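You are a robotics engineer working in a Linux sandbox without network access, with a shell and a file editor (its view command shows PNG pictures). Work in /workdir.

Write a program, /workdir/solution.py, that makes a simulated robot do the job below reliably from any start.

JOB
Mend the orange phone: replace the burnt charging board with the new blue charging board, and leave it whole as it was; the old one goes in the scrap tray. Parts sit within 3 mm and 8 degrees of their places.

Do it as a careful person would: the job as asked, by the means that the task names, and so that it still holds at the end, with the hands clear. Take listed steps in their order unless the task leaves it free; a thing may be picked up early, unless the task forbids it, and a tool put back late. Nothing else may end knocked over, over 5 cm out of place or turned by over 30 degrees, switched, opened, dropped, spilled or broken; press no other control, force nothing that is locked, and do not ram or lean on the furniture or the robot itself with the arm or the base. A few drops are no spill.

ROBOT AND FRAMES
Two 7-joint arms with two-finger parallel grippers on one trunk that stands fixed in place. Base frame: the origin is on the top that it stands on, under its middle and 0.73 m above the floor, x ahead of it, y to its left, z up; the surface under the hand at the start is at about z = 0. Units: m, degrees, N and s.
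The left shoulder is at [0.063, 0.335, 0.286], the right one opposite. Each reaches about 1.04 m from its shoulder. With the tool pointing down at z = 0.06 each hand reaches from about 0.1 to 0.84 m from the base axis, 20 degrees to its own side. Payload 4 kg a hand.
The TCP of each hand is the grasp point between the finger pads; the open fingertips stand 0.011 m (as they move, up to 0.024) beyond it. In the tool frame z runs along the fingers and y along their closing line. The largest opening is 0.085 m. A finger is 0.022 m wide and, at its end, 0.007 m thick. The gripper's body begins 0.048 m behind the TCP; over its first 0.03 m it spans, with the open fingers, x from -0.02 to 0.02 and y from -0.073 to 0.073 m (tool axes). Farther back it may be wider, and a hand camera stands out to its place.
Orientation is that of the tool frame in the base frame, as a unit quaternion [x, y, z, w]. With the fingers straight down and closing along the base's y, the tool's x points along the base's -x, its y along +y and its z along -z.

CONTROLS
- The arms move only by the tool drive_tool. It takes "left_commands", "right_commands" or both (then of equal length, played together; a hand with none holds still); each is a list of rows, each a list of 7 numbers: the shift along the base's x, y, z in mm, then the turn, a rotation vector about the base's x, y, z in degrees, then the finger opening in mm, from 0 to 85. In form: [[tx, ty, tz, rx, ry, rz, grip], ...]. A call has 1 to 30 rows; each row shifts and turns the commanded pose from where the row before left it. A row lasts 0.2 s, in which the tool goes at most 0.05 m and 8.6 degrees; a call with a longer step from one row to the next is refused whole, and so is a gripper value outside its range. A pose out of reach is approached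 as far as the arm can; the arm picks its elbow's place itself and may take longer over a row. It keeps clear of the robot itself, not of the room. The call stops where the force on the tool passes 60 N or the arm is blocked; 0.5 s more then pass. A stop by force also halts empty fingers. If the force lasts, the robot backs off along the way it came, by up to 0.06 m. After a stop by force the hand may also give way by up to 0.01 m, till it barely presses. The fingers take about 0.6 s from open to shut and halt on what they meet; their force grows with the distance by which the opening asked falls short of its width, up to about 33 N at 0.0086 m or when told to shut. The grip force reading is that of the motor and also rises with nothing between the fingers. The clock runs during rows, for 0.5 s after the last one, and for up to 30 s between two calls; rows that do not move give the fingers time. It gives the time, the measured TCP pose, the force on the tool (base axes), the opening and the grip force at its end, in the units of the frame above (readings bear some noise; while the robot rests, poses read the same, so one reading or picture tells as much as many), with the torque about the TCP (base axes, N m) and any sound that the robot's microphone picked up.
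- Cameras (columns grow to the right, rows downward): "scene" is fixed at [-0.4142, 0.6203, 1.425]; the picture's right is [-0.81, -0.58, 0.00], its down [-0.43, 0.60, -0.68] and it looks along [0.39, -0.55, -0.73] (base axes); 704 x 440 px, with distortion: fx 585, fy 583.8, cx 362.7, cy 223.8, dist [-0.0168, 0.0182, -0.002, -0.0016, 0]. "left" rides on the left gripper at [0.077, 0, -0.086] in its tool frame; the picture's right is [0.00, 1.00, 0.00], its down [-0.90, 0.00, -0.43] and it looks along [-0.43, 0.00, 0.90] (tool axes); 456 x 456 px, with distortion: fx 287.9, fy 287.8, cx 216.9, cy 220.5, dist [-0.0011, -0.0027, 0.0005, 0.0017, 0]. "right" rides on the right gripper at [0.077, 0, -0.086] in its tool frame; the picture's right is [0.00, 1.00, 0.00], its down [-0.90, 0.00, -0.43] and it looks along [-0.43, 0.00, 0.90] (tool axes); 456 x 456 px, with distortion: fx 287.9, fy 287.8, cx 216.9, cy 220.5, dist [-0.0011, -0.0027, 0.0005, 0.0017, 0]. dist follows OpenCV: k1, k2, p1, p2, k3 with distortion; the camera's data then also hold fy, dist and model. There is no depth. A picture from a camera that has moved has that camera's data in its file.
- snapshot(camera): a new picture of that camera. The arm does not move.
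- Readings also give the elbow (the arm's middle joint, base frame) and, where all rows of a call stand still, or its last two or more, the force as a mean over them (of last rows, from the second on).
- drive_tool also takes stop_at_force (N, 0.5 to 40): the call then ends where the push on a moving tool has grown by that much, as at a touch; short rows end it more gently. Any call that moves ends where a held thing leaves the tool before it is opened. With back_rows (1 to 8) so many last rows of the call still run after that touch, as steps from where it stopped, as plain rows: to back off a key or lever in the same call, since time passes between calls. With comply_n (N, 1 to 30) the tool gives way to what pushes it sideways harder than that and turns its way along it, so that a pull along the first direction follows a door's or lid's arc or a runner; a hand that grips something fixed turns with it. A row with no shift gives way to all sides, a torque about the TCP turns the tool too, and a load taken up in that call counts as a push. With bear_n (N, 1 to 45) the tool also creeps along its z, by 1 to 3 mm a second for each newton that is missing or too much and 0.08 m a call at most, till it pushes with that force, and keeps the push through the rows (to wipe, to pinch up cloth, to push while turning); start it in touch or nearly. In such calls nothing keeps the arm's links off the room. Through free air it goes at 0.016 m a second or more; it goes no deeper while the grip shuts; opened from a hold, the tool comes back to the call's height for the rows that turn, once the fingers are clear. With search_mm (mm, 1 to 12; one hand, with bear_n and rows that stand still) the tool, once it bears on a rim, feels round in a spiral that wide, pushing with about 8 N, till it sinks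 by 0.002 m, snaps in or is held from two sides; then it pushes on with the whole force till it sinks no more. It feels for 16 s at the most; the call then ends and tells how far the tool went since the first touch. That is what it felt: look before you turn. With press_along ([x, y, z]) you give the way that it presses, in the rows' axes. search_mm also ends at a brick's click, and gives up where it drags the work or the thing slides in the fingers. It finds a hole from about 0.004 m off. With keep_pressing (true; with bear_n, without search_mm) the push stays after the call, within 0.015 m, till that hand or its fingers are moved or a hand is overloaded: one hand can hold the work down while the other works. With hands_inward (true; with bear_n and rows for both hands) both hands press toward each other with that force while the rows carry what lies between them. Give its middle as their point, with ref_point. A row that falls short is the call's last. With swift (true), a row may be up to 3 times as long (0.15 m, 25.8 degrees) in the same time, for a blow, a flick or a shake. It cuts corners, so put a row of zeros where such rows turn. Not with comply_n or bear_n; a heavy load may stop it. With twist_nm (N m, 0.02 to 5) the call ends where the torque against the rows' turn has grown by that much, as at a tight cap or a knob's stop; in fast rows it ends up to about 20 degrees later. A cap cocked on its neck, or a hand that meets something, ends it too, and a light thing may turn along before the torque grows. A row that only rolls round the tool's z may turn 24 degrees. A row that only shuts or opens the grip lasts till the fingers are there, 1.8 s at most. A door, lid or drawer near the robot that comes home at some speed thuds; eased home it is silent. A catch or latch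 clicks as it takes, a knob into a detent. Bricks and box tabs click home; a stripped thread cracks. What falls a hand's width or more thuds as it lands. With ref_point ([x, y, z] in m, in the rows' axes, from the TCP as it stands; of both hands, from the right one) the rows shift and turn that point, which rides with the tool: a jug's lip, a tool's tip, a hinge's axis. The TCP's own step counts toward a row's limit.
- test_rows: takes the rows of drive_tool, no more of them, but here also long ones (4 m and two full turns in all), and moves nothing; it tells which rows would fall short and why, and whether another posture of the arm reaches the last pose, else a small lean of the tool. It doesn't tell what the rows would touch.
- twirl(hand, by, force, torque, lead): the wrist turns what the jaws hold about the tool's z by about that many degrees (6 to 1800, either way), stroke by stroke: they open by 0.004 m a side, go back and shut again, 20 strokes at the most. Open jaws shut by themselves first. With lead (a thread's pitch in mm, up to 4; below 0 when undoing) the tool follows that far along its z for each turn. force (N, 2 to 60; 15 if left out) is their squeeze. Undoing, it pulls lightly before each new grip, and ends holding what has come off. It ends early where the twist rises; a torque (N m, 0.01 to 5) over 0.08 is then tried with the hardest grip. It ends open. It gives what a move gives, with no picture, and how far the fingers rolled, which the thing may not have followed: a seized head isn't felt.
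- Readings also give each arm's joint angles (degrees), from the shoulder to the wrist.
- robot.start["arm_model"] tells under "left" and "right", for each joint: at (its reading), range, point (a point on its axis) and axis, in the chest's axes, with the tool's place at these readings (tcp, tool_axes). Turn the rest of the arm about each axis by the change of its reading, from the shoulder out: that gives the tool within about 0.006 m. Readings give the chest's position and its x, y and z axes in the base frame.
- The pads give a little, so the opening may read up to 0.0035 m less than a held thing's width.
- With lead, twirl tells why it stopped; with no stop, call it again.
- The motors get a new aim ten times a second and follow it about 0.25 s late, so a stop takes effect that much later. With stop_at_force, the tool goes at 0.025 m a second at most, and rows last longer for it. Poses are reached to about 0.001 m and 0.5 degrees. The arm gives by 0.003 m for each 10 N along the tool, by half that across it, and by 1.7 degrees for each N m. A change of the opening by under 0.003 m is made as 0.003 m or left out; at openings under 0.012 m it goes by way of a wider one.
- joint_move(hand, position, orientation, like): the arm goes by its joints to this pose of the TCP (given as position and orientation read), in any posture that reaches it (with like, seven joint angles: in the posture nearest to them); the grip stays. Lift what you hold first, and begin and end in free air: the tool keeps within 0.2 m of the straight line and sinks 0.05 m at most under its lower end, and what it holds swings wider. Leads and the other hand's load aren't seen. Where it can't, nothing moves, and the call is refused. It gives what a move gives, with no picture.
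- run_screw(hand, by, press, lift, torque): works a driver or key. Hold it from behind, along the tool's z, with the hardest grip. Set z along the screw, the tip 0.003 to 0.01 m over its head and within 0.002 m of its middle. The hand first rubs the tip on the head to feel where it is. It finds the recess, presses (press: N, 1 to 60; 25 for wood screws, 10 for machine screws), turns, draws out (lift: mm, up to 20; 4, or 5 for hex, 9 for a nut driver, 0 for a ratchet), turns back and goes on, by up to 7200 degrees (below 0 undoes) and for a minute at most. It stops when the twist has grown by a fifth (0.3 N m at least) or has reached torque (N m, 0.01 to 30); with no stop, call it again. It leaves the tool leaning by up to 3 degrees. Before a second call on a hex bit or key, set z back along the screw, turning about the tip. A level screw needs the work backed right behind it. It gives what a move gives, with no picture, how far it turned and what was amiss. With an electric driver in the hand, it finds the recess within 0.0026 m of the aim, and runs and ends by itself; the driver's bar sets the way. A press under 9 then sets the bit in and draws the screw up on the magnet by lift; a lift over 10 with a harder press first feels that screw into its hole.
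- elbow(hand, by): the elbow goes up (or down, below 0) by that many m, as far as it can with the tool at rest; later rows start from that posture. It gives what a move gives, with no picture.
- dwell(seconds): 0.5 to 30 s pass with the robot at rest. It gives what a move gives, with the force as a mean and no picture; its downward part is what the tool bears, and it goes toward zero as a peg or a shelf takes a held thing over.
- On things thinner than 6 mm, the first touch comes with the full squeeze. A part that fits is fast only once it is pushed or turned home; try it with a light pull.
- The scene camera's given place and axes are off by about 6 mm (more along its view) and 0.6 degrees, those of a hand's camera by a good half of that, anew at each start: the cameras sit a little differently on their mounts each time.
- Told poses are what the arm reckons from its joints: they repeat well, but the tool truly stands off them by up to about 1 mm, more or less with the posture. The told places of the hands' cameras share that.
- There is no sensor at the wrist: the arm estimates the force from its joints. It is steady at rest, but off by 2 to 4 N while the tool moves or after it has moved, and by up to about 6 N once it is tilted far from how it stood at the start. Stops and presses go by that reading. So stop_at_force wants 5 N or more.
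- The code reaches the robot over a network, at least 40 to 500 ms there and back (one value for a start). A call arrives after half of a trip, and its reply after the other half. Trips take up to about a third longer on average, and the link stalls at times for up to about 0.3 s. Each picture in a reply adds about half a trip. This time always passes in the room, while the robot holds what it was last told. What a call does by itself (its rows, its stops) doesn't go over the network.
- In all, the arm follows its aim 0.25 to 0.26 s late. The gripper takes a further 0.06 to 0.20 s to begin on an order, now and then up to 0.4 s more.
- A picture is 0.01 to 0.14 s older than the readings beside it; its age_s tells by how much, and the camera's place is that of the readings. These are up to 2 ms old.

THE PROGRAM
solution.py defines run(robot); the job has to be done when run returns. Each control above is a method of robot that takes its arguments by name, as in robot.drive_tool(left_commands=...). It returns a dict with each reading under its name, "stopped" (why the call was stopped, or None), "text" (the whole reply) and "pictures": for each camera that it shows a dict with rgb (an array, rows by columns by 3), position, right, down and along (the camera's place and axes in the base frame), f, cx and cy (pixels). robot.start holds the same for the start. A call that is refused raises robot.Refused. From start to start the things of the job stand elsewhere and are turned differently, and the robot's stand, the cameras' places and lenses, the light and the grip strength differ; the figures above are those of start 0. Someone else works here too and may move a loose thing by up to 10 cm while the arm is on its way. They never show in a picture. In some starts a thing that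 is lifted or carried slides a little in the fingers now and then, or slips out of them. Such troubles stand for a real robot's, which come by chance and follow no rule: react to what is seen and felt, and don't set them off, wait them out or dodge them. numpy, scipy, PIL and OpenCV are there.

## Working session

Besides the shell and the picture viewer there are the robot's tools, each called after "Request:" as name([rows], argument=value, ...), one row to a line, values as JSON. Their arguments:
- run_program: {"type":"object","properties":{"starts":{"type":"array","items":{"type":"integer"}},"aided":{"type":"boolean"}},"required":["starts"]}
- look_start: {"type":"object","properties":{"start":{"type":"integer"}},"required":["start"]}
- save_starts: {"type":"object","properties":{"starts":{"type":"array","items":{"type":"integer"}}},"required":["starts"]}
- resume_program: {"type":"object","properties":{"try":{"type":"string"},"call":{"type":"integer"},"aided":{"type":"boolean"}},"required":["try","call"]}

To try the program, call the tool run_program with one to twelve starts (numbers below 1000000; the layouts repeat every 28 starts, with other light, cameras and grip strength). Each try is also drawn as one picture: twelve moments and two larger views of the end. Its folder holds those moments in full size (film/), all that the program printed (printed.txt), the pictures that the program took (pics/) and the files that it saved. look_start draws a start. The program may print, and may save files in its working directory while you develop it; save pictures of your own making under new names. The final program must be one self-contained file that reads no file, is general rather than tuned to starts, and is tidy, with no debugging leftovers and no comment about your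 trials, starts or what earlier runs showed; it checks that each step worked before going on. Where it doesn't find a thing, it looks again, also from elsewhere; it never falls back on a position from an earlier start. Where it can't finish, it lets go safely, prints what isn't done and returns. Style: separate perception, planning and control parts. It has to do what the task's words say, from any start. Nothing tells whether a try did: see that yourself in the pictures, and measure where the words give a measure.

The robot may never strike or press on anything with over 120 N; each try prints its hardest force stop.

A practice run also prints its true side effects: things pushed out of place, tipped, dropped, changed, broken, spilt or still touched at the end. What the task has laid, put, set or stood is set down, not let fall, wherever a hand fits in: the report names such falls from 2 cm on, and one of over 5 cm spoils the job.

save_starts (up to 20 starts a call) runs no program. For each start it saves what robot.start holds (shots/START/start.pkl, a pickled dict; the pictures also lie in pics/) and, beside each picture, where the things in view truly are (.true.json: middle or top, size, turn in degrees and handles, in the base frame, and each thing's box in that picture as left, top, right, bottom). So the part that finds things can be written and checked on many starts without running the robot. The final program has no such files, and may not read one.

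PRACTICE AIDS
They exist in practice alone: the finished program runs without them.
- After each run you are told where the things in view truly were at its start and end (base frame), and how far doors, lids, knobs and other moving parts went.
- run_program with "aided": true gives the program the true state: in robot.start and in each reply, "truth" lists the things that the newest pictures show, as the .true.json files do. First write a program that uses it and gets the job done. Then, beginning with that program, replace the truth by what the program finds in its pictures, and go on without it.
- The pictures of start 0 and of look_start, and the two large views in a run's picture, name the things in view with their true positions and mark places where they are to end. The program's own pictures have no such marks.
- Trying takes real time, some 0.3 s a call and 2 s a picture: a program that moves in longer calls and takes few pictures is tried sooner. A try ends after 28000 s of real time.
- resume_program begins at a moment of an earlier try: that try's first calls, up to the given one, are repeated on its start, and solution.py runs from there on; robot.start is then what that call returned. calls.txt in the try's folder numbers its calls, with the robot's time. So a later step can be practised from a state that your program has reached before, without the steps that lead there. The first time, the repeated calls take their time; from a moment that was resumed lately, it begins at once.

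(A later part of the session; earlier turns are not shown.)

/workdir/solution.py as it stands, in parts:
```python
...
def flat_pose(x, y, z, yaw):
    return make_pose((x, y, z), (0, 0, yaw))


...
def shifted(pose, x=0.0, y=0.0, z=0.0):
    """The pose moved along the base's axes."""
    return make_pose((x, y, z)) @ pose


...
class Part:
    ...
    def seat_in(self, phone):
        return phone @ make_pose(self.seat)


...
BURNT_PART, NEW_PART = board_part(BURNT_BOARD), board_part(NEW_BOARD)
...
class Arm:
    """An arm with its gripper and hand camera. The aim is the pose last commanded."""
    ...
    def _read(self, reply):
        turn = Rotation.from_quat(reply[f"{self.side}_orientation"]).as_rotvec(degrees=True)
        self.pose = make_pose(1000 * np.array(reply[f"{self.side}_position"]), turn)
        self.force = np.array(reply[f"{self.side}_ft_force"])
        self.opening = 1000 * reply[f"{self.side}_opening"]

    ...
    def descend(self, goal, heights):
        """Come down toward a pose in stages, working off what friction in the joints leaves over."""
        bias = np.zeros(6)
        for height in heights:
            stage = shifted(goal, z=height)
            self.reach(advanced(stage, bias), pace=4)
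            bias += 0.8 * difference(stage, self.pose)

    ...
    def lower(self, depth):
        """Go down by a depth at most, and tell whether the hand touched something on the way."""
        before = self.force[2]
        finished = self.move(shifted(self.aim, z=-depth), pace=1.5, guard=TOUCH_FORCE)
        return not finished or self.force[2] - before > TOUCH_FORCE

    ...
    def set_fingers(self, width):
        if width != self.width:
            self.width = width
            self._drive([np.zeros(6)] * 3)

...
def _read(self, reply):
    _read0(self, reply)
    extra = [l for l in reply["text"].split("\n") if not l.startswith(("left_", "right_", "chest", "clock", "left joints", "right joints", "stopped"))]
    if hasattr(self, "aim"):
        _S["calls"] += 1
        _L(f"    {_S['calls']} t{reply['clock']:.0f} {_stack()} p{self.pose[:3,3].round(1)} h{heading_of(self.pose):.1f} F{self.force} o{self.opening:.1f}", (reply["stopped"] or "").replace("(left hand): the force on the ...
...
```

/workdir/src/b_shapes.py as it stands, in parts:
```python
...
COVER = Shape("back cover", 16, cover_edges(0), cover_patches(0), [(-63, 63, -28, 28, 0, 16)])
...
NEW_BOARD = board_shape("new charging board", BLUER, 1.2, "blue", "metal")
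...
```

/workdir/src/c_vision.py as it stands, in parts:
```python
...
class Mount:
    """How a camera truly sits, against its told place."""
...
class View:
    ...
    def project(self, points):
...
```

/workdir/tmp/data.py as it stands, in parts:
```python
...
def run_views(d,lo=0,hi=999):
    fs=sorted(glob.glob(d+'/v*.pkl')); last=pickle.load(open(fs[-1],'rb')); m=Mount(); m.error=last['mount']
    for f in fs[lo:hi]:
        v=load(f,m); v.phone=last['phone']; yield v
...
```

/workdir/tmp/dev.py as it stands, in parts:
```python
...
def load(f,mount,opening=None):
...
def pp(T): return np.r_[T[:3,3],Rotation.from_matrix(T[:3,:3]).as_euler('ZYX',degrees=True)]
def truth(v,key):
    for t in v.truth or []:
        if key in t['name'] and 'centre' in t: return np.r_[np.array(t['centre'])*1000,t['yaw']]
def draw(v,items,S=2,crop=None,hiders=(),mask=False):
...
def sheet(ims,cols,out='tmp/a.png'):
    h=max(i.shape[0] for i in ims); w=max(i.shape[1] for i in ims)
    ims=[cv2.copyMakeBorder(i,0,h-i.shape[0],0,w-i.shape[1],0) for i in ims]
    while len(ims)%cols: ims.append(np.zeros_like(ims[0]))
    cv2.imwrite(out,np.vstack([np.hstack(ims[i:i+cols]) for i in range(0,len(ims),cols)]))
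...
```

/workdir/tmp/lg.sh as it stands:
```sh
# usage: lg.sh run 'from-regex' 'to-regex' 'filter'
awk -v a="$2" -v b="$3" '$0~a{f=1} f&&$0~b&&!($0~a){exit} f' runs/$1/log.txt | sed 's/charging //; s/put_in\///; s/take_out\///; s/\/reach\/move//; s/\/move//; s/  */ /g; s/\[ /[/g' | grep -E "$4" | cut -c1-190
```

```bash
cd /workdir && sh tmp/lg.sh 017_start12 "STEP scrap" "STEP put_in spe" "insert/lower|measure_hold \(|FAIL|>> inspect|pick/(set|low)" | head -30; echo; sh tmp/lg.sh 017_start7 "STEP take_out back" "STEP take_out bat" "set_down|measure_hold \(|FAIL|>> |pick/(set|low)"; for s in 0 7; do sh tmp/lg.sh 017_start$s "STEP put_in new" "STEP put_in spe" "insert/lower|measure_hold \(|FAIL|>> inspect|pick/set"; done
```

```text
 88 t165 scrap/fetch/pick/lower p[144.8 -266. 54.6] h90.1 F[0.6 2.2 -0.4] o20.4 
 89 t167 scrap/fetch/pick/set_fingers p[145.4 -266.6 58.6] h90.1 F[2.6 1.1 6.1] o0.0 
 90 t169 scrap/fetch/pick/set_fingers p[145.2 -266.5 58.5] h89.9 F[2.2 -1.2 -1.1] o20.8 
 !! FAIL scrap the fingers missed the burnt board
 97 t184 scrap/fetch/pick/lower p[144.7 -266.1 54.4] h90.0 F[2.7 2.5 -1.2] o20.8 
 98 t185 scrap/fetch/pick/set_fingers p[144.4 -266.3 55.1] h90.4 F[0.9 3.1 1.4] o14.0 
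 >> inspect ('burnt board', ([320.41, -196.78, 3.67, 0.48, 0. , 0.01]), 'seat', ([173.74, 77.63, -22.18, 0.22, -0.02, 0.07]))
 >> inspect ('new board', ([207.14, -167.13, 14.03, -18.27, -0.01, 0.03]), 'seat', ([60.6 , 107.78, -11.82, -18.53, -0.01, 0.09]))
 118 t222 pick/lower p[206.9 -158.9 41.9] h71.8 F[2. 1.4 -0.4] o20.8 
 119 t223 pick/set_fingers p[206.9 -158.8 43. ] h71.8 F[1.3 2.4 -0.5] o14.0 
 >> measure_hold ('new board', ([-0.11, 1.56, 1.49, 0.06, 0.02, 0.01]))
 126 t234 insert/lower p[144.6 -266.6 59.9] h89.9 F[1. 3.2 0.4] o14.0 stopped in row 4 F 
 >> measure_hold ('new board', ([-0.1 , 2.15, 2.19, 0.04, 0.01, 0.32]))
 132 t241 insert/lower p[144.9 -269. 61.4] h89.9 F[0.9 1.4 -1.3] o14.0 stopped in row 4 F 
 >> measure_hold ('new board', ([-0.08, 2.5 , 2.55, 0.05, 0.02, 0.7 ]))
 138 t248 insert/lower p[144.6 -266.5 59.7] h90.1 F[0.9 1.9 -0.8] o14.0 stopped in row 4 F 
 >> measure_hold ('new board', ([0. , 2.86, 2.96, 0.01, 0.02, 0.96]))
 144 t255 insert/lower p[144.5 -270.5 61.2] h90.3 F[3.5 2.2 0.9] o14.0 stopped in row 4 F 
 >> measure_hold ('new board', ([0.05, 3.27, 3.37, -0.03, 0. , 2.03]))
 150 t261 insert/lower p[145.8 -269.1 61.2] h90.2 F[2. 1.2 -0.5] o14.0 stopped in row 4 F 
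 >> measure_hold ('new board', ([0.03, 3.38, 3.4 , -0.05, -0.01, 2.87]))
 156 t268 insert/lower p[143.8 -269.4 60.9] h90.5 F[3.1 1.6 0.2] o14.0 stopped in row 5 F 
 !! FAIL put_in the new board does not go into its place
 >> inspect ('new board', ([305.98, -352.98, -0.03, 0.92, -0.01, -0.02]), 'seat', ([158.61, -78.51, -26.04, 0.66, -0.03, 0.04]))
 170 t294 pick/lower p[304. -344.7 28.1] h91.1 F[0.3 0.3 -0.6] o20.8 
 171 t296 pick/set_fingers p[303.9 -344.8 28.8] h91.1 F[4. -0.5 1.2] o14.0 
 >> measure_hold ('new board', ([0.02, 0.65, 0.95, -0.05, -0.03, -0.01]))
 178 t308 insert/lower p[144.5 -266.5 55.1] h90.5 F[0.4 0.1 2.2] o14.0 stopped in row 8 F 
 >> inspect ('new board', ([147.12, -275.11, 25.91, 0.8 , -0.01, 0.02]), 'seat', ([0.1 , 0.05, -0.08, 0.54, -0.03, 0.08]))

 >> search_view ('scrap tray', ([183.8 , -85.05, -0.5 , 172.12, -0.01, -0. ]))
 >> search_view ('new board', ([197.28, -180.76, 15.99, 5.51, 0.19, 0.37]))
 >> free_spot ('back cover', ([273.01, -154.9 , -0.53, 90.15, 0. , 0. ]))
 >> inspect ('back cover', ([195. , -274.78, 25.58, 0.15, 0.03, 0. ]), 'seat', ([-0.02, 0.13, 0.11, -0.01, 0.01, -0.02]))
 29 t57 fetch/pick/lower p[195.7 -275.2 48.6] h-0.1 F[0.6 -0.1 -0.1] o67.2 
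 30 t59 fetch/pick/set_fingers p[195.7 -275.1 48.7] h0.3 F[0.7 0.3 -0.7] o55.9 ['heard: pop']
 >> measure_hold ('back cover', ([-0.6 , 0.11, 0.81, -0.19, -0.13, 0.15]))
 33 t65 set_down/carry p[273.5 -153.7 65. ] h89.8 F[0.7 2. -0.1] o55.9 
 34 t71 set_down/lower p[273.1 -154.2 29.5] h89.8 F[2.1 1.1 0.6] o55.9 stopped in row 28 F 
 35 t74 set_down/lift p[273.8 -153.8 66.8] h90.3 F[1.7 1.5 -2.2] o55.9 
 !! FAIL take_out something lies where the back cover was to go
 >> free_spot ('back cover', ([288.01, -76.9 , -0.53, 90.15, 0. , 0. ]))
 38 t78 put_aside/set_down/carry p[288. -75.7 66.6] h90.8 F[1.6 -1.6 -0.8] o55.9 
 39 t84 put_aside/set_down/lower p[288.6 -75.9 29.3] h90.8 F[0.8 0.8 1.1] o55.9 stopped in row 28 F 
 40 t86 put_aside/set_down/release/set_fingers p[288.6 -75.9 29.4] h90.8 F[0.7 0.3 0.3] o67.2 
 41 t88 put_aside/set_down/release/rise p[288.1 -75.7 75.6] h90.8 F[1.6 1.1 -1.7] o67.2 
 >> search_view ('scrap tray', ([183.9 , -84.71, -0.5 , -7.86, 0. , 0.01]))
 >> search_view ('new board', ([197.47, -180.49, 15.88, 5.8 , 0.98, -0.51]))
 >> free_spot ('back cover', ([288.01, -70.9 , -0.53, 90.15, 0. , 0. ]))
 >> inspect ('back cover', ([288.68, -76.65, -0.53, 90.77, -0.01, -0. ]), 'seat', ([94.2 , 197.99, -26.04, 90.61, 0.01, -0.03]))
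 50 t110 fetch/pick/lower p[288.8 -76.6 22.5] h90.6 F[-0.2 -1. -1.1] o67.2 
 51 t112 fetch/pick/set_fingers p[288.7 -76.6 22.7] h90.6 F[0. -1.2 -1.1] o55.9 
 >> measure_hold ('back cover', ([0.08, 0.08, 0.9 , 0.22, -0.25, -0.03]))
 54 t117 set_down/carry p[288. -71.8 65.9] h89.7 F[0.1 0.8 -2.4] o55.9 
 55 t124 set_down/lower p[287.8 -71.6 22.9] h89.7 F[2.2 0.3 -0.1] o55.9 stopped in row 30 F 
 56 t125 set_down/release/set_fingers p[288. -71.7 22.9] h89.7 F[2.7 -0.1 -1.4] o67.2 
 57 t128 set_down/release/rise p[287.6 -71.3 75.2] h89.7 F[1.6 -1.2 -1.6] o67.2 
 >> inspect ('back cover', ([288.21, -71.85, -0.46, 89.98, 0.01, 0. ]), 'seat', ([93.74, 202.79, -25.97, 89.82, 0.03, -0.02]))
 >> inspect ('new board', ([195.21, -140.55, 13.63, -14.64, -0.01, -0.05]), 'seat', ([48.48, 134.35, -11.94, -14.64, -0.02, -0.05]))
 117 t222 pick/set_fingers p[195.4 -131.9 42.4] h74.9 F[0.7 -0.6 -0.1] o14.1 
 >> measure_hold ('new board', ([-0.16, 0.57, 0.69, 0. , -0.01, 0.13]))
 124 t234 insert/lower p[144.7 -266.8 54.9] h90.0 F[1.7 -1. 1.8] o14.1 stopped in row 9 F 
 >> inspect ('new board', ([147.05, -275.12, 25.6 , 0.09, -0.01, -0.04]), 'seat', ([0.33, -0.23, 0.02, 0.1 , -0.02, -0.04]))
 >> inspect ('new board', ([196.84, -181.02, 13.5 , 5.87, -0. , -0.01]), 'seat', ([50.28, 93.87, -12. , 5.72, -0.02, -0.04]))
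 130 t266 pick/set_fingers p[194.2 -172.8 41.4] h95.9 F[1.2 -0.3 0.4] o13.9 
 >> measure_hold ('new board', ([0.04, 1.22, 2.1 , -0. , -0. , -0.15]))
 137 t278 insert/lower p[144.6 -267.1 54.8] h90.0 F[-1. 1.8 0.1] o13.9 stopped in row 7 F 
 >> inspect ('new board', ([147.22, -275.01, 25.48, -0.17, -0.01, -0.02]), 'seat', ([0.4 , 0.03, -0.01, -0.33, -0.03, -0.04]))
```

```bash
cd /workdir && grep "VIEW" runs/017_start7/log.txt | sed -n 10,11p; grep "VIEW.*measure_hold" runs/017_start3/log.txt | sed -n 4,5p;  grep "VIEW.*measure_hold" runs/017_start12/log.txt | sed -n 4p; grep "VIEW.*measure_hold" runs/017_start0/log.txt | sed -n 4p; cat > tmp/t9.py <<'E'
exec(open('tmp/data.py').read())
ims=[]
for f in ['017_start7/v010','017_start7/v011']:
    m=Mount(); v=load(f'runs/{f}.pkl',m); m.error=v.d['mount']
    print(f,[t for t in v.truth if 'cover' in t['name']],pp(v.tool)); P=v.tool@v.d['hold']
    ims.append(draw(v,[(COVER,P)],S=1.15))
for r in ('017_start3','017_start12','017_start0','017_start7'):
    v=[v for v in run_views('runs/'+r) if v.d['held']==NEW_BOARD.name][0]
    P=v.tool@v.d['hold']; print(v.name,truth(v,'new blue'),pp(P))
    ims.append(draw(v,[(NEW_BOARD,P)],S=4.4,crop=(*v.project(P[:3,3]),59.5)))
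sheet(ims,3)
E
python tmp/t9.py
```

```text
  VIEW 10 call 32 take_out/measure_hold
  VIEW 11 call 37 put_aside/look_at_mat
  VIEW 32 call 114 put_in/insert/measure_hold
  VIEW 33 call 120 put_in/insert/measure_hold
  VIEW 33 call 122 put_in/insert/measure_hold
  VIEW 35 call 120 put_in/insert/measure_hold
017_start7/v010 [{'name': 'orange back cover', 'centre': [0.195, -0.275, 0.052], 'size': [0.056, 0.126, 0.016], 'yaw': -90.0, 'tilt': 0, 'foot_top_z': [0.044, 0.06]}] [ 195.5  -275.2    66.4     0.34    0.11  179.89]
017_start7/v011 [{'name': 'orange back cover', 'centre': [0.274, -0.155, 0.045], 'size': [0.056, 0.126, 0.016], 'yaw': 0.0, 'tilt': 0, 'foot_top_z': [0.037, 0.054]}] [ 273.8  -153.7    66.7    90.32    0.08  179.6 ]
runs/017_start3/v032.pkl [ 148. -276.   48.  -89.] [ 148.39 -276.25   43.11   -0.08   -0.     -0.36]
runs/017_start12/v033.pkl [ 146. -275.   48.  -89.] [ 145.96 -274.4    43.51    0.4     0.18    0.12]
runs/017_start0/v035.pkl [ 146. -274.   48.  -90.] [ 145.95 -273.75   43.03    0.08   -0.08   -0.28]
runs/017_start7/v037.pkl [ 147. -275.   47.  -90.] [ 147.73 -274.45   41.98    0.56    0.1     0.04]
```

View /workdir/tmp/a.png

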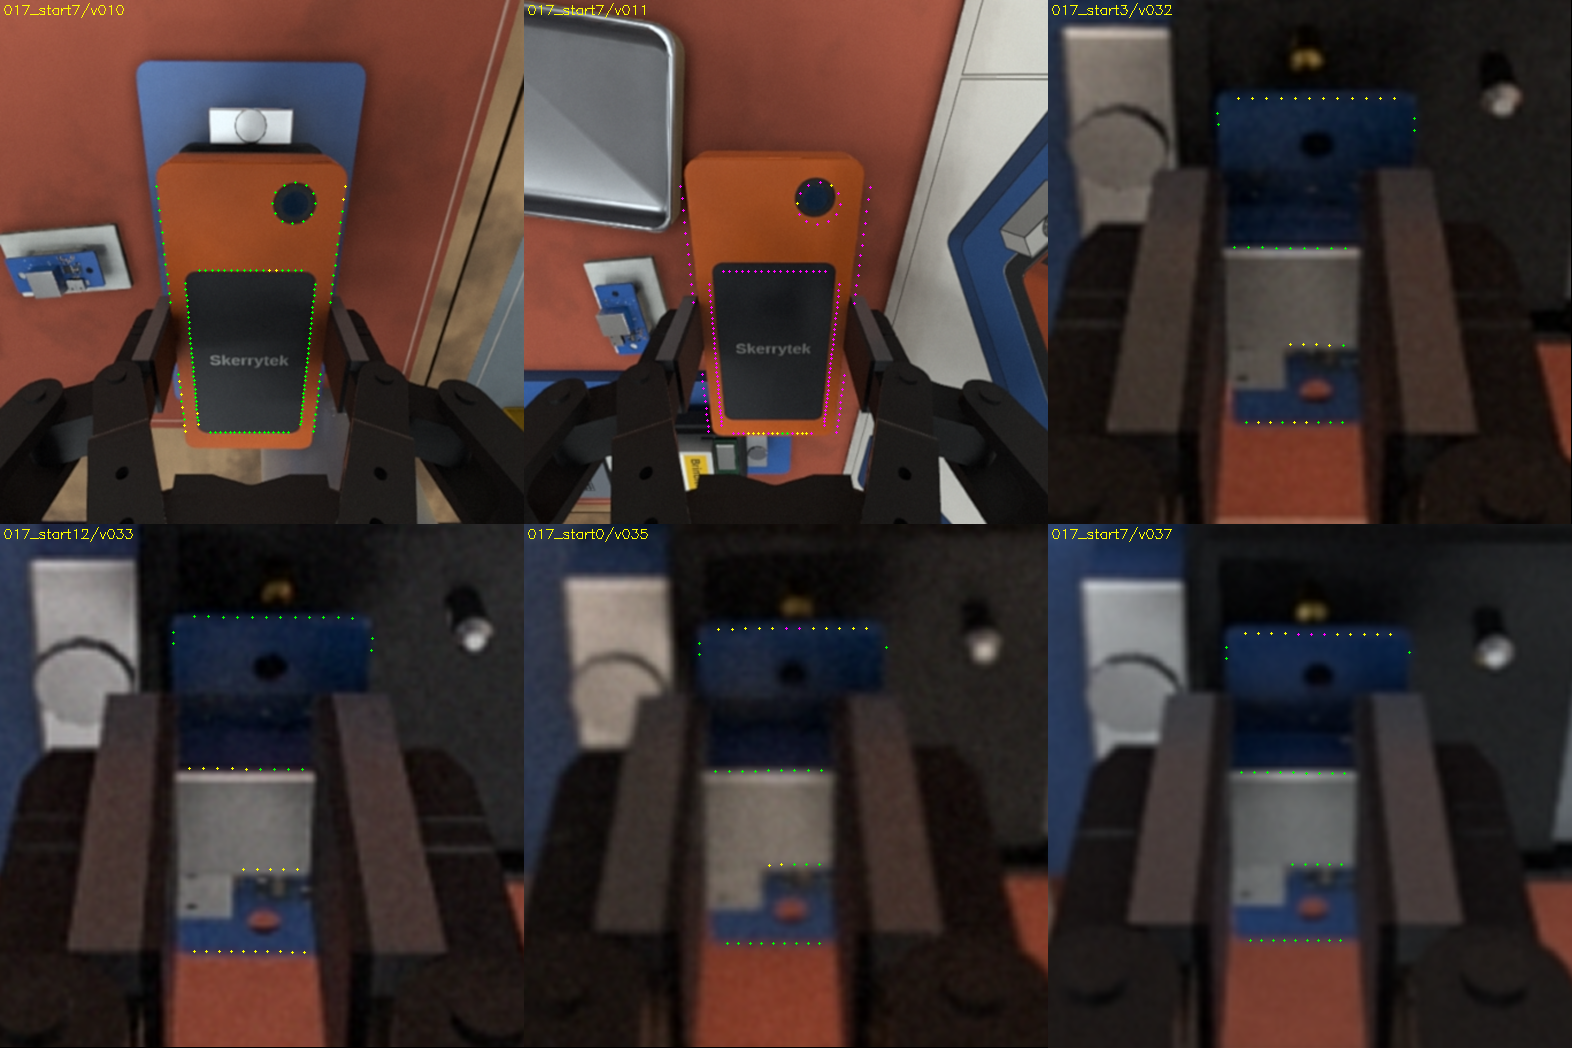

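```bash
cd /workdir && sed -n 82,90p runs/017_start12/calls.txt | cut -c1-150; cat src/[a-e]_*.py > solution.py && cat >> solution.py <<'E'

def run(robot):
    arm = Arm.__new__(Arm); arm.robot, arm.side, arm.snaps = robot, "left", 0
    arm._read(robot.start); arm.aim, arm.width = arm.pose, 21
    out = open("out.txt","w",buffering=1)
    seat = BURNT_PART.seat_in(flat_pose(195.22,-274.97,-0.03,0.26))
    grasp = seat @ BURNT_PART.grasp
    print(grasp[:3,3], file=out)
    for op in (20.9, 18):
        for dz in (-1.5,-1,-0.5,0,0.5,1,1.5,-1,-0.5,0,0.5):
            arm.width = op
            g = shifted(grasp, z=dz)
            arm.descend(g, (13, 8))
            t = arm.lower(8); p0 = arm.pose[:3,3] - grasp[:3,3]; f0 = arm.force
            arm.set_fingers(0)
            print(op, dz, t, p0.round(1), f0, "->", (arm.pose[:3,3]-grasp[:3,3]).round(1), arm.force, round(arm.opening,1), file=out)
            arm.set_fingers(op)
E
```

```text
82 152.2 s snapshot
83 155.2 s drive_tool
84 155.2 s snapshot
85 160.6 s drive_tool
86 162.1 s drive_tool
87 163.5 s drive_tool
88 165.3 s drive_tool
89 167.0 s drive_tool
90 168.8 s drive_tool
```

```bash
cd /workdir && cat build.sh && cat src/a_geometry.py src/b_shapes.py
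```

```text
cd /workdir; if [ "$1" = final ]; then cat src/[a-f]_*.py > solution.py; else cat src/[a-f]_*.py src/z_hook.py > solution.py; fi; python -m py_compile solution.py && python -m pyflakes solution.py 2>/dev/null; wc -l solution.py
"""Mend the orange phone: open it, swap its charging board, and close it again.

The left arm does the work and its hand camera does the measuring.
Lengths are in mm, angles in degrees, forces in N; a pose is a 4 x 4 matrix.
"""
from collections import namedtuple
from dataclasses import dataclass
from itertools import chain

import cv2
import numpy as np
from scipy.spatial.transform import Rotation


class Failure(Exception):
    """A step that cannot be finished."""


# ----------------------------------------------------------------------------
# Geometry
# ----------------------------------------------------------------------------

def make_pose(shift=(0, 0, 0), turn=(0, 0, 0)):
    pose = np.eye(4)
    pose[:3, :3] = Rotation.from_rotvec(turn, degrees=True).as_matrix()
    pose[:3, 3] = shift
    return pose


def flat_pose(x, y, z, yaw):
    return make_pose((x, y, z), (0, 0, yaw))


def inverse(pose):
    return np.linalg.inv(pose)


def transform(pose, points):
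    return np.asarray(points, float) @ pose[:3, :3].T + pose[:3, 3]


def shifted(pose, x=0.0, y=0.0, z=0.0):
    """The pose moved along the base's axes."""
    return make_pose((x, y, z)) @ pose


def at_height(pose, z):
    return shifted(pose, z=z - pose[2, 3])


def yaw_of(pose):
    return np.degrees(np.arctan2(pose[1, 0], pose[0, 0]))


def tilt_of(pose):
    return np.degrees(np.arccos(min(1.0, abs(pose[2, 2]))))


def levelled(pose, z=None):
    return flat_pose(*pose[:2, 3], pose[2, 3] if z is None else z, yaw_of(pose))


def difference(goal, start):
    """Shift and rotation vector, in the base's axes, that lead from start to goal."""
    turn = Rotation.from_matrix(goal[:3, :3] @ start[:3, :3].T).as_rotvec(degrees=True)
    return np.concatenate([goal[:3, 3] - start[:3, 3], turn])


def advanced(pose, step):
    """The pose after a step such as difference() gives."""
    result = make_pose(pose[:3, 3] + step[:3], step[3:6])
    result[:3, :3] = result[:3, :3] @ pose[:3, :3]
    return result


def gap(a, b):
    """Distance and angle between two poses."""
    step = difference(a, b)
    return np.linalg.norm(step[:3]), np.linalg.norm(step[3:])


def tool_pose(point, heading, lean=0.0):
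    """The tool pointing down with its camera toward the heading, and leaning that way."""
    return (flat_pose(*point, heading) @ make_pose(turn=(0, lean, 0))
            @ make_pose(turn=(180, 0, 0)))


def finger_reach(opening):
    """How far the fingertips stand beyond the TCP; they swing on a linkage."""
    return np.sqrt(57.15 ** 2 - (opening / 2 - 5) ** 2) - 32.7


def finger_boxes(opening):
    """The room that the gripper takes in the tool frame, as (x0, x1, y0, y1, z0, z1)."""
    tip, pad = finger_reach(opening), opening / 2
    one_side = [(-12, 12, pad - 0.7, pad + 8.5, tip - 40, tip + 1),
                (-15, 15, pad + 5, pad + 16, tip - 60, tip - 17),
                (-20, 20, pad + 3, pad + 30, tip - 70, tip - 33),
                (-20, 20, pad + 20, 75, -80, tip - 42)]
    other_side = [(x0, x1, -y1, -y0, z0, z1) for x0, x1, y0, y1, z0, z1 in one_side]
    return one_side + other_side + [(-20, 20, -45, 45, -120, -48)]


# ----------------------------------------------------------------------------
# Perception: what the things look like
# ----------------------------------------------------------------------------

# The way in which the colour changes on entering an outline.
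ANY, WARMER, BLUER, DARKER, LIGHTER = range(5)
CONTRASTS = np.array([(0, 0, 0), (0.7, 0, -0.7), (-0.7, 0, 0.7), (-0.58,) * 3, (0.58,) * 3])

# Ranges of log(red / green), log(green / blue) and brightness against the picture's median.
COLOURS = {
    "orange": ((0.48, 1.2), (0.38, 1.4), (0.35, 3.0)),
    "amber": ((0.2, 0.75), (0.22, 1.5), (0.3, 3.0)),
    "yellow": ((0.0, 0.48), (0.48, 2.5), (0.6, 4.0)),
    "tan": ((-0.03, 0.33), (0.08, 0.5), (0.15, 2.0)),
    "blue": ((-1.4, 0.0), (-1.2, -0.12), (0.15, 2.2)),
    "charred": ((-0.12, 0.3), (-0.12, 0.3), (0.1, 1.4)),
    "dark": ((-0.15, 0.2), (-0.18, 0.2), (0.0, 1.05)),
    "grey": ((-0.17, 0.2), (-0.18, 0.18), (0.25, 1.8)),
    "metal": ((-0.17, 0.2), (-0.18, 0.2), (0.3, 6.0)),
    "white": ((-0.15, 0.2), (-0.12, 0.22), (0.9, 6.0)),
}


def outline(x0, x1, y0, y1, top, contrast, foot=None, corner=1.5, sides="xXyY", pitch=2.5):
    """Samples on the sides of a level rectangle, as rows of x, y, z, outward normal, foot, contrast.

    Where a side faces the camera, the thing's silhouette runs at the height of its foot.
    A foot of NaN leaves such sides out. Sides x and y are the low ones, X and Y the high ones.
    """
    def spread(low, high):
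        return np.linspace(low + corner, high - corner, max(3, int((high - low) / pitch)))

    foot = top if foot is None else foot
    rows = {"x": [(x0, y, top, -1, 0) for y in spread(y0, y1)],
            "X": [(x1, y, top, 1, 0) for y in spread(y0, y1)],
            "y": [(x, y0, top, 0, -1) for x in spread(x0, x1)],
            "Y": [(x, y1, top, 0, 1) for x in spread(x0, x1)]}
    return [(*row, foot, contrast) for side in sides for row in rows[side]]


def circle(x, y, z, radius, contrast, count=12):
    angles = np.arange(count) * 2 * np.pi / count
    return [(x + radius * c, y + radius * s, z, c, s, z, contrast)
            for c, s in zip(np.cos(angles), np.sin(angles))]


def patch(colour, x0, x1, y0, y1, z):
    """Samples of a level rectangle of one colour."""
    def spread(low, high):
        return np.linspace(low, high, int(np.clip((high - low) / 3, 2, 8)))

    return colour, np.array([(x, y, z) for x in spread(x0, x1) for y in spread(y0, y1)])


class Shape:
    """A thing in its own frame, whose origin lies on its underside.

    The face is the height of its most telling level; the boxes are the room it takes.
    """

    def __init__(self, name, face, edges, patches, boxes):
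        self.name, self.face, self.patches = name, face, patches
        self.edges, self.boxes = np.array(edges, float), np.array(boxes, float)
        self.low, self.high = self.boxes[:, ::2].min(axis=0), self.boxes[:, 1::2].max(axis=0)

    def outside(self, pose, points):
        """How far points lie outside the thing's footprint."""
        local = transform(inverse(pose), points)[..., :2]
        return np.maximum(self.low[:2] - local, local - self.high[:2]).max(axis=-1)

    def lowest(self, pose):
        return transform(pose, [(x, y, box[4]) for box in self.boxes for x in box[:2] for y in box[2:4]])[:, 2].min()


NAN = float("nan")

JIG_EDGES = (outline(-92, 92, -45, 45, 9.8, BLUER, foot=0, corner=7, pitch=5)
             + outline(63, 75.7, -15.3, 15.3, 22.3, LIGHTER, foot=NAN, sides="yY"))
JIG_PATCHES = [patch("blue", -85, 85, 35, 41, 10), patch("blue", -85, 85, -41, -35, 10),
               patch("blue", 82, 88, -30, 30, 10)]
JIG_BOXES = [(-92, 92, -45, 45, 0, 9.8), (-75.7, 75.7, -15.3, 15.3, 0, 22.3),
             (-63, 63, -28, 28, 0, 25)]


def cover_edges(z):
    return (outline(-52, 27.9, -21.9, 21.9, z + 16.2, DARKER, corner=5)
            + circle(50.9, -13, z + 16.2, 6.5, DARKER)
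            + outline(-62.9, 62.9, -27.9, 27.9, z + 15.6, WARMER, foot=NAN, corner=7, pitch=4))


def cover_patches(z):
    return [patch("dark", -48, 24, -18, 18, z + 16), patch("orange", 32, 60, -3, 24, z + 16),
            patch("orange", -60, -55, -22, 22, z + 16), patch("orange", -50, 26, 24, 26, z + 16),
            patch("orange", -50, 26, -26, -24, z + 16)]


COVER = Shape("back cover", 16, cover_edges(0), cover_patches(0), [(-63, 63, -28, 28, 0, 16)])

CLOSED_PHONE = Shape("phone", 42, JIG_EDGES + cover_edges(26), JIG_PATCHES + cover_patches(26),
                     JIG_BOXES + [(-63, 63, -28, 28, 26, 42)])

OPEN_PHONE = Shape(
    "open phone", 26,
    JIG_EDGES + outline(46.9, 56.7, -1.9, 19.9, 32.4, LIGHTER, foot=NAN)
    + outline(31.7, 39.9, -14.1, 14.1, 26.3, DARKER)
    + outline(-15.5, 44, -19, 19, 26.1, LIGHTER, sides="x"),
    JIG_PATCHES,
    JIG_BOXES + [(-60, 60, 23, 25, 26, 29.5), (-60, 60, -25, -23, 26, 29.5),
                 (45, 60, -23, 23, 26, 29.5), (46.9, 56.7, -1.9, 19.9, 26, 32.4)])

BATTERY = Shape(
    "battery", 10,
    outline(13.8, 26.8, -19, 19, 10.1, WARMER)
    + outline(-29.7, 29.7, -20.9, 20.9, 9.8, LIGHTER, foot=NAN, corner=3),
    [patch("yellow", 15, 16.5, -17, 17, 10), patch("yellow", 24.3, 25.7, -17, 17, 10),
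     patch("white", -27, 10, -19, -16, 10), patch("white", -27, 10, 16, 19, 10),
     patch("white", -27, 10, -12, 12, 10)],
    [(-30, 30, -21, 21, 0, 10)])

SPEAKER = Shape(
    "speaker module", 12.3,
    outline(-8.8, 3.6, -13.2, 13.2, 12.3, DARKER)
    + outline(-25.4, 13.3, -20.9, 20.9, 12.2, ANY, foot=NAN, corner=3)
    + outline(14, 25.4, -12, 12, 1, ANY, sides="XyY"),
    [patch("grey", -23, -11, -18, 18, 12.3), patch("grey", 6, 11, -18, 18, 12.3),
     patch("grey", -8, 3, 15.5, 19, 12.3), patch("grey", -8, 3, -19, -15.5, 12.3),
     patch("amber", 18, 24, -10, 10, 1)],
    [(-7, 13.4, -21, 21, 0, 12.3), (-25.5, -7, -21, 21, 10, 12.3), (13.4, 25.6, -12.2, 12.2, 0, 0.6)])


def board_shape(name, contrast, foot, plate, socket):
    """A charging board with these colours of its plate and its socket."""
    edge = dict(top=1.6, contrast=contrast, foot=foot, pitch=1.5)
    return Shape(
        name, 1.6,
        outline(-9.5, 9.5, -22, 22, corner=2, sides="XyY", **edge)
        + outline(-9.5, 9.5, 10, 22, sides="x", **edge) + outline(-9.5, 9.5, -22, -14, sides="x", **edge)
        + outline(-9.35, 4.35, -3.3, 9.45, 8.3, LIGHTER, sides="XY", pitch=1.5)
        + outline(-4, 4.35, -3.3, 9.45, 8.3, LIGHTER, sides="y", pitch=1.5),
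        [patch(plate, 3, 8, 14, 20.5, 1.6), patch(plate, -8, -3, 14, 20.5, 1.6),
         patch(plate, 3, 8, -20.5, -15.5, 1.6), patch(plate, -8, -3, -20.5, -17, 1.6),
         patch(socket, -7.5, 2.5, -1.5, 7.5, 8.3)],
        [(-9.5, 9.5, -22, 22, 0, 1.6), (-9.35, 4.5, -3.3, 9.5, 0, 8.3), (-10, -4, -13, -5, 0, 4.5)])


NEW_BOARD = board_shape("new charging board", BLUER, 1.2, "blue", "metal")
BURNT_BOARD = board_shape("burnt charging board", DARKER, 0, "charred", "tan")

TRAY = Shape(
    "scrap tray", 17,
    outline(-49.8, 49.8, -39.8, 39.8, 17, BLUER, corner=10, pitch=4),
    [patch("metal", x, x + 28, y, y + 20, 15) for x in (-33, 5) for y in (-24, 4)],
    [(-50, 50, -40, 40, -1, -1)])
```

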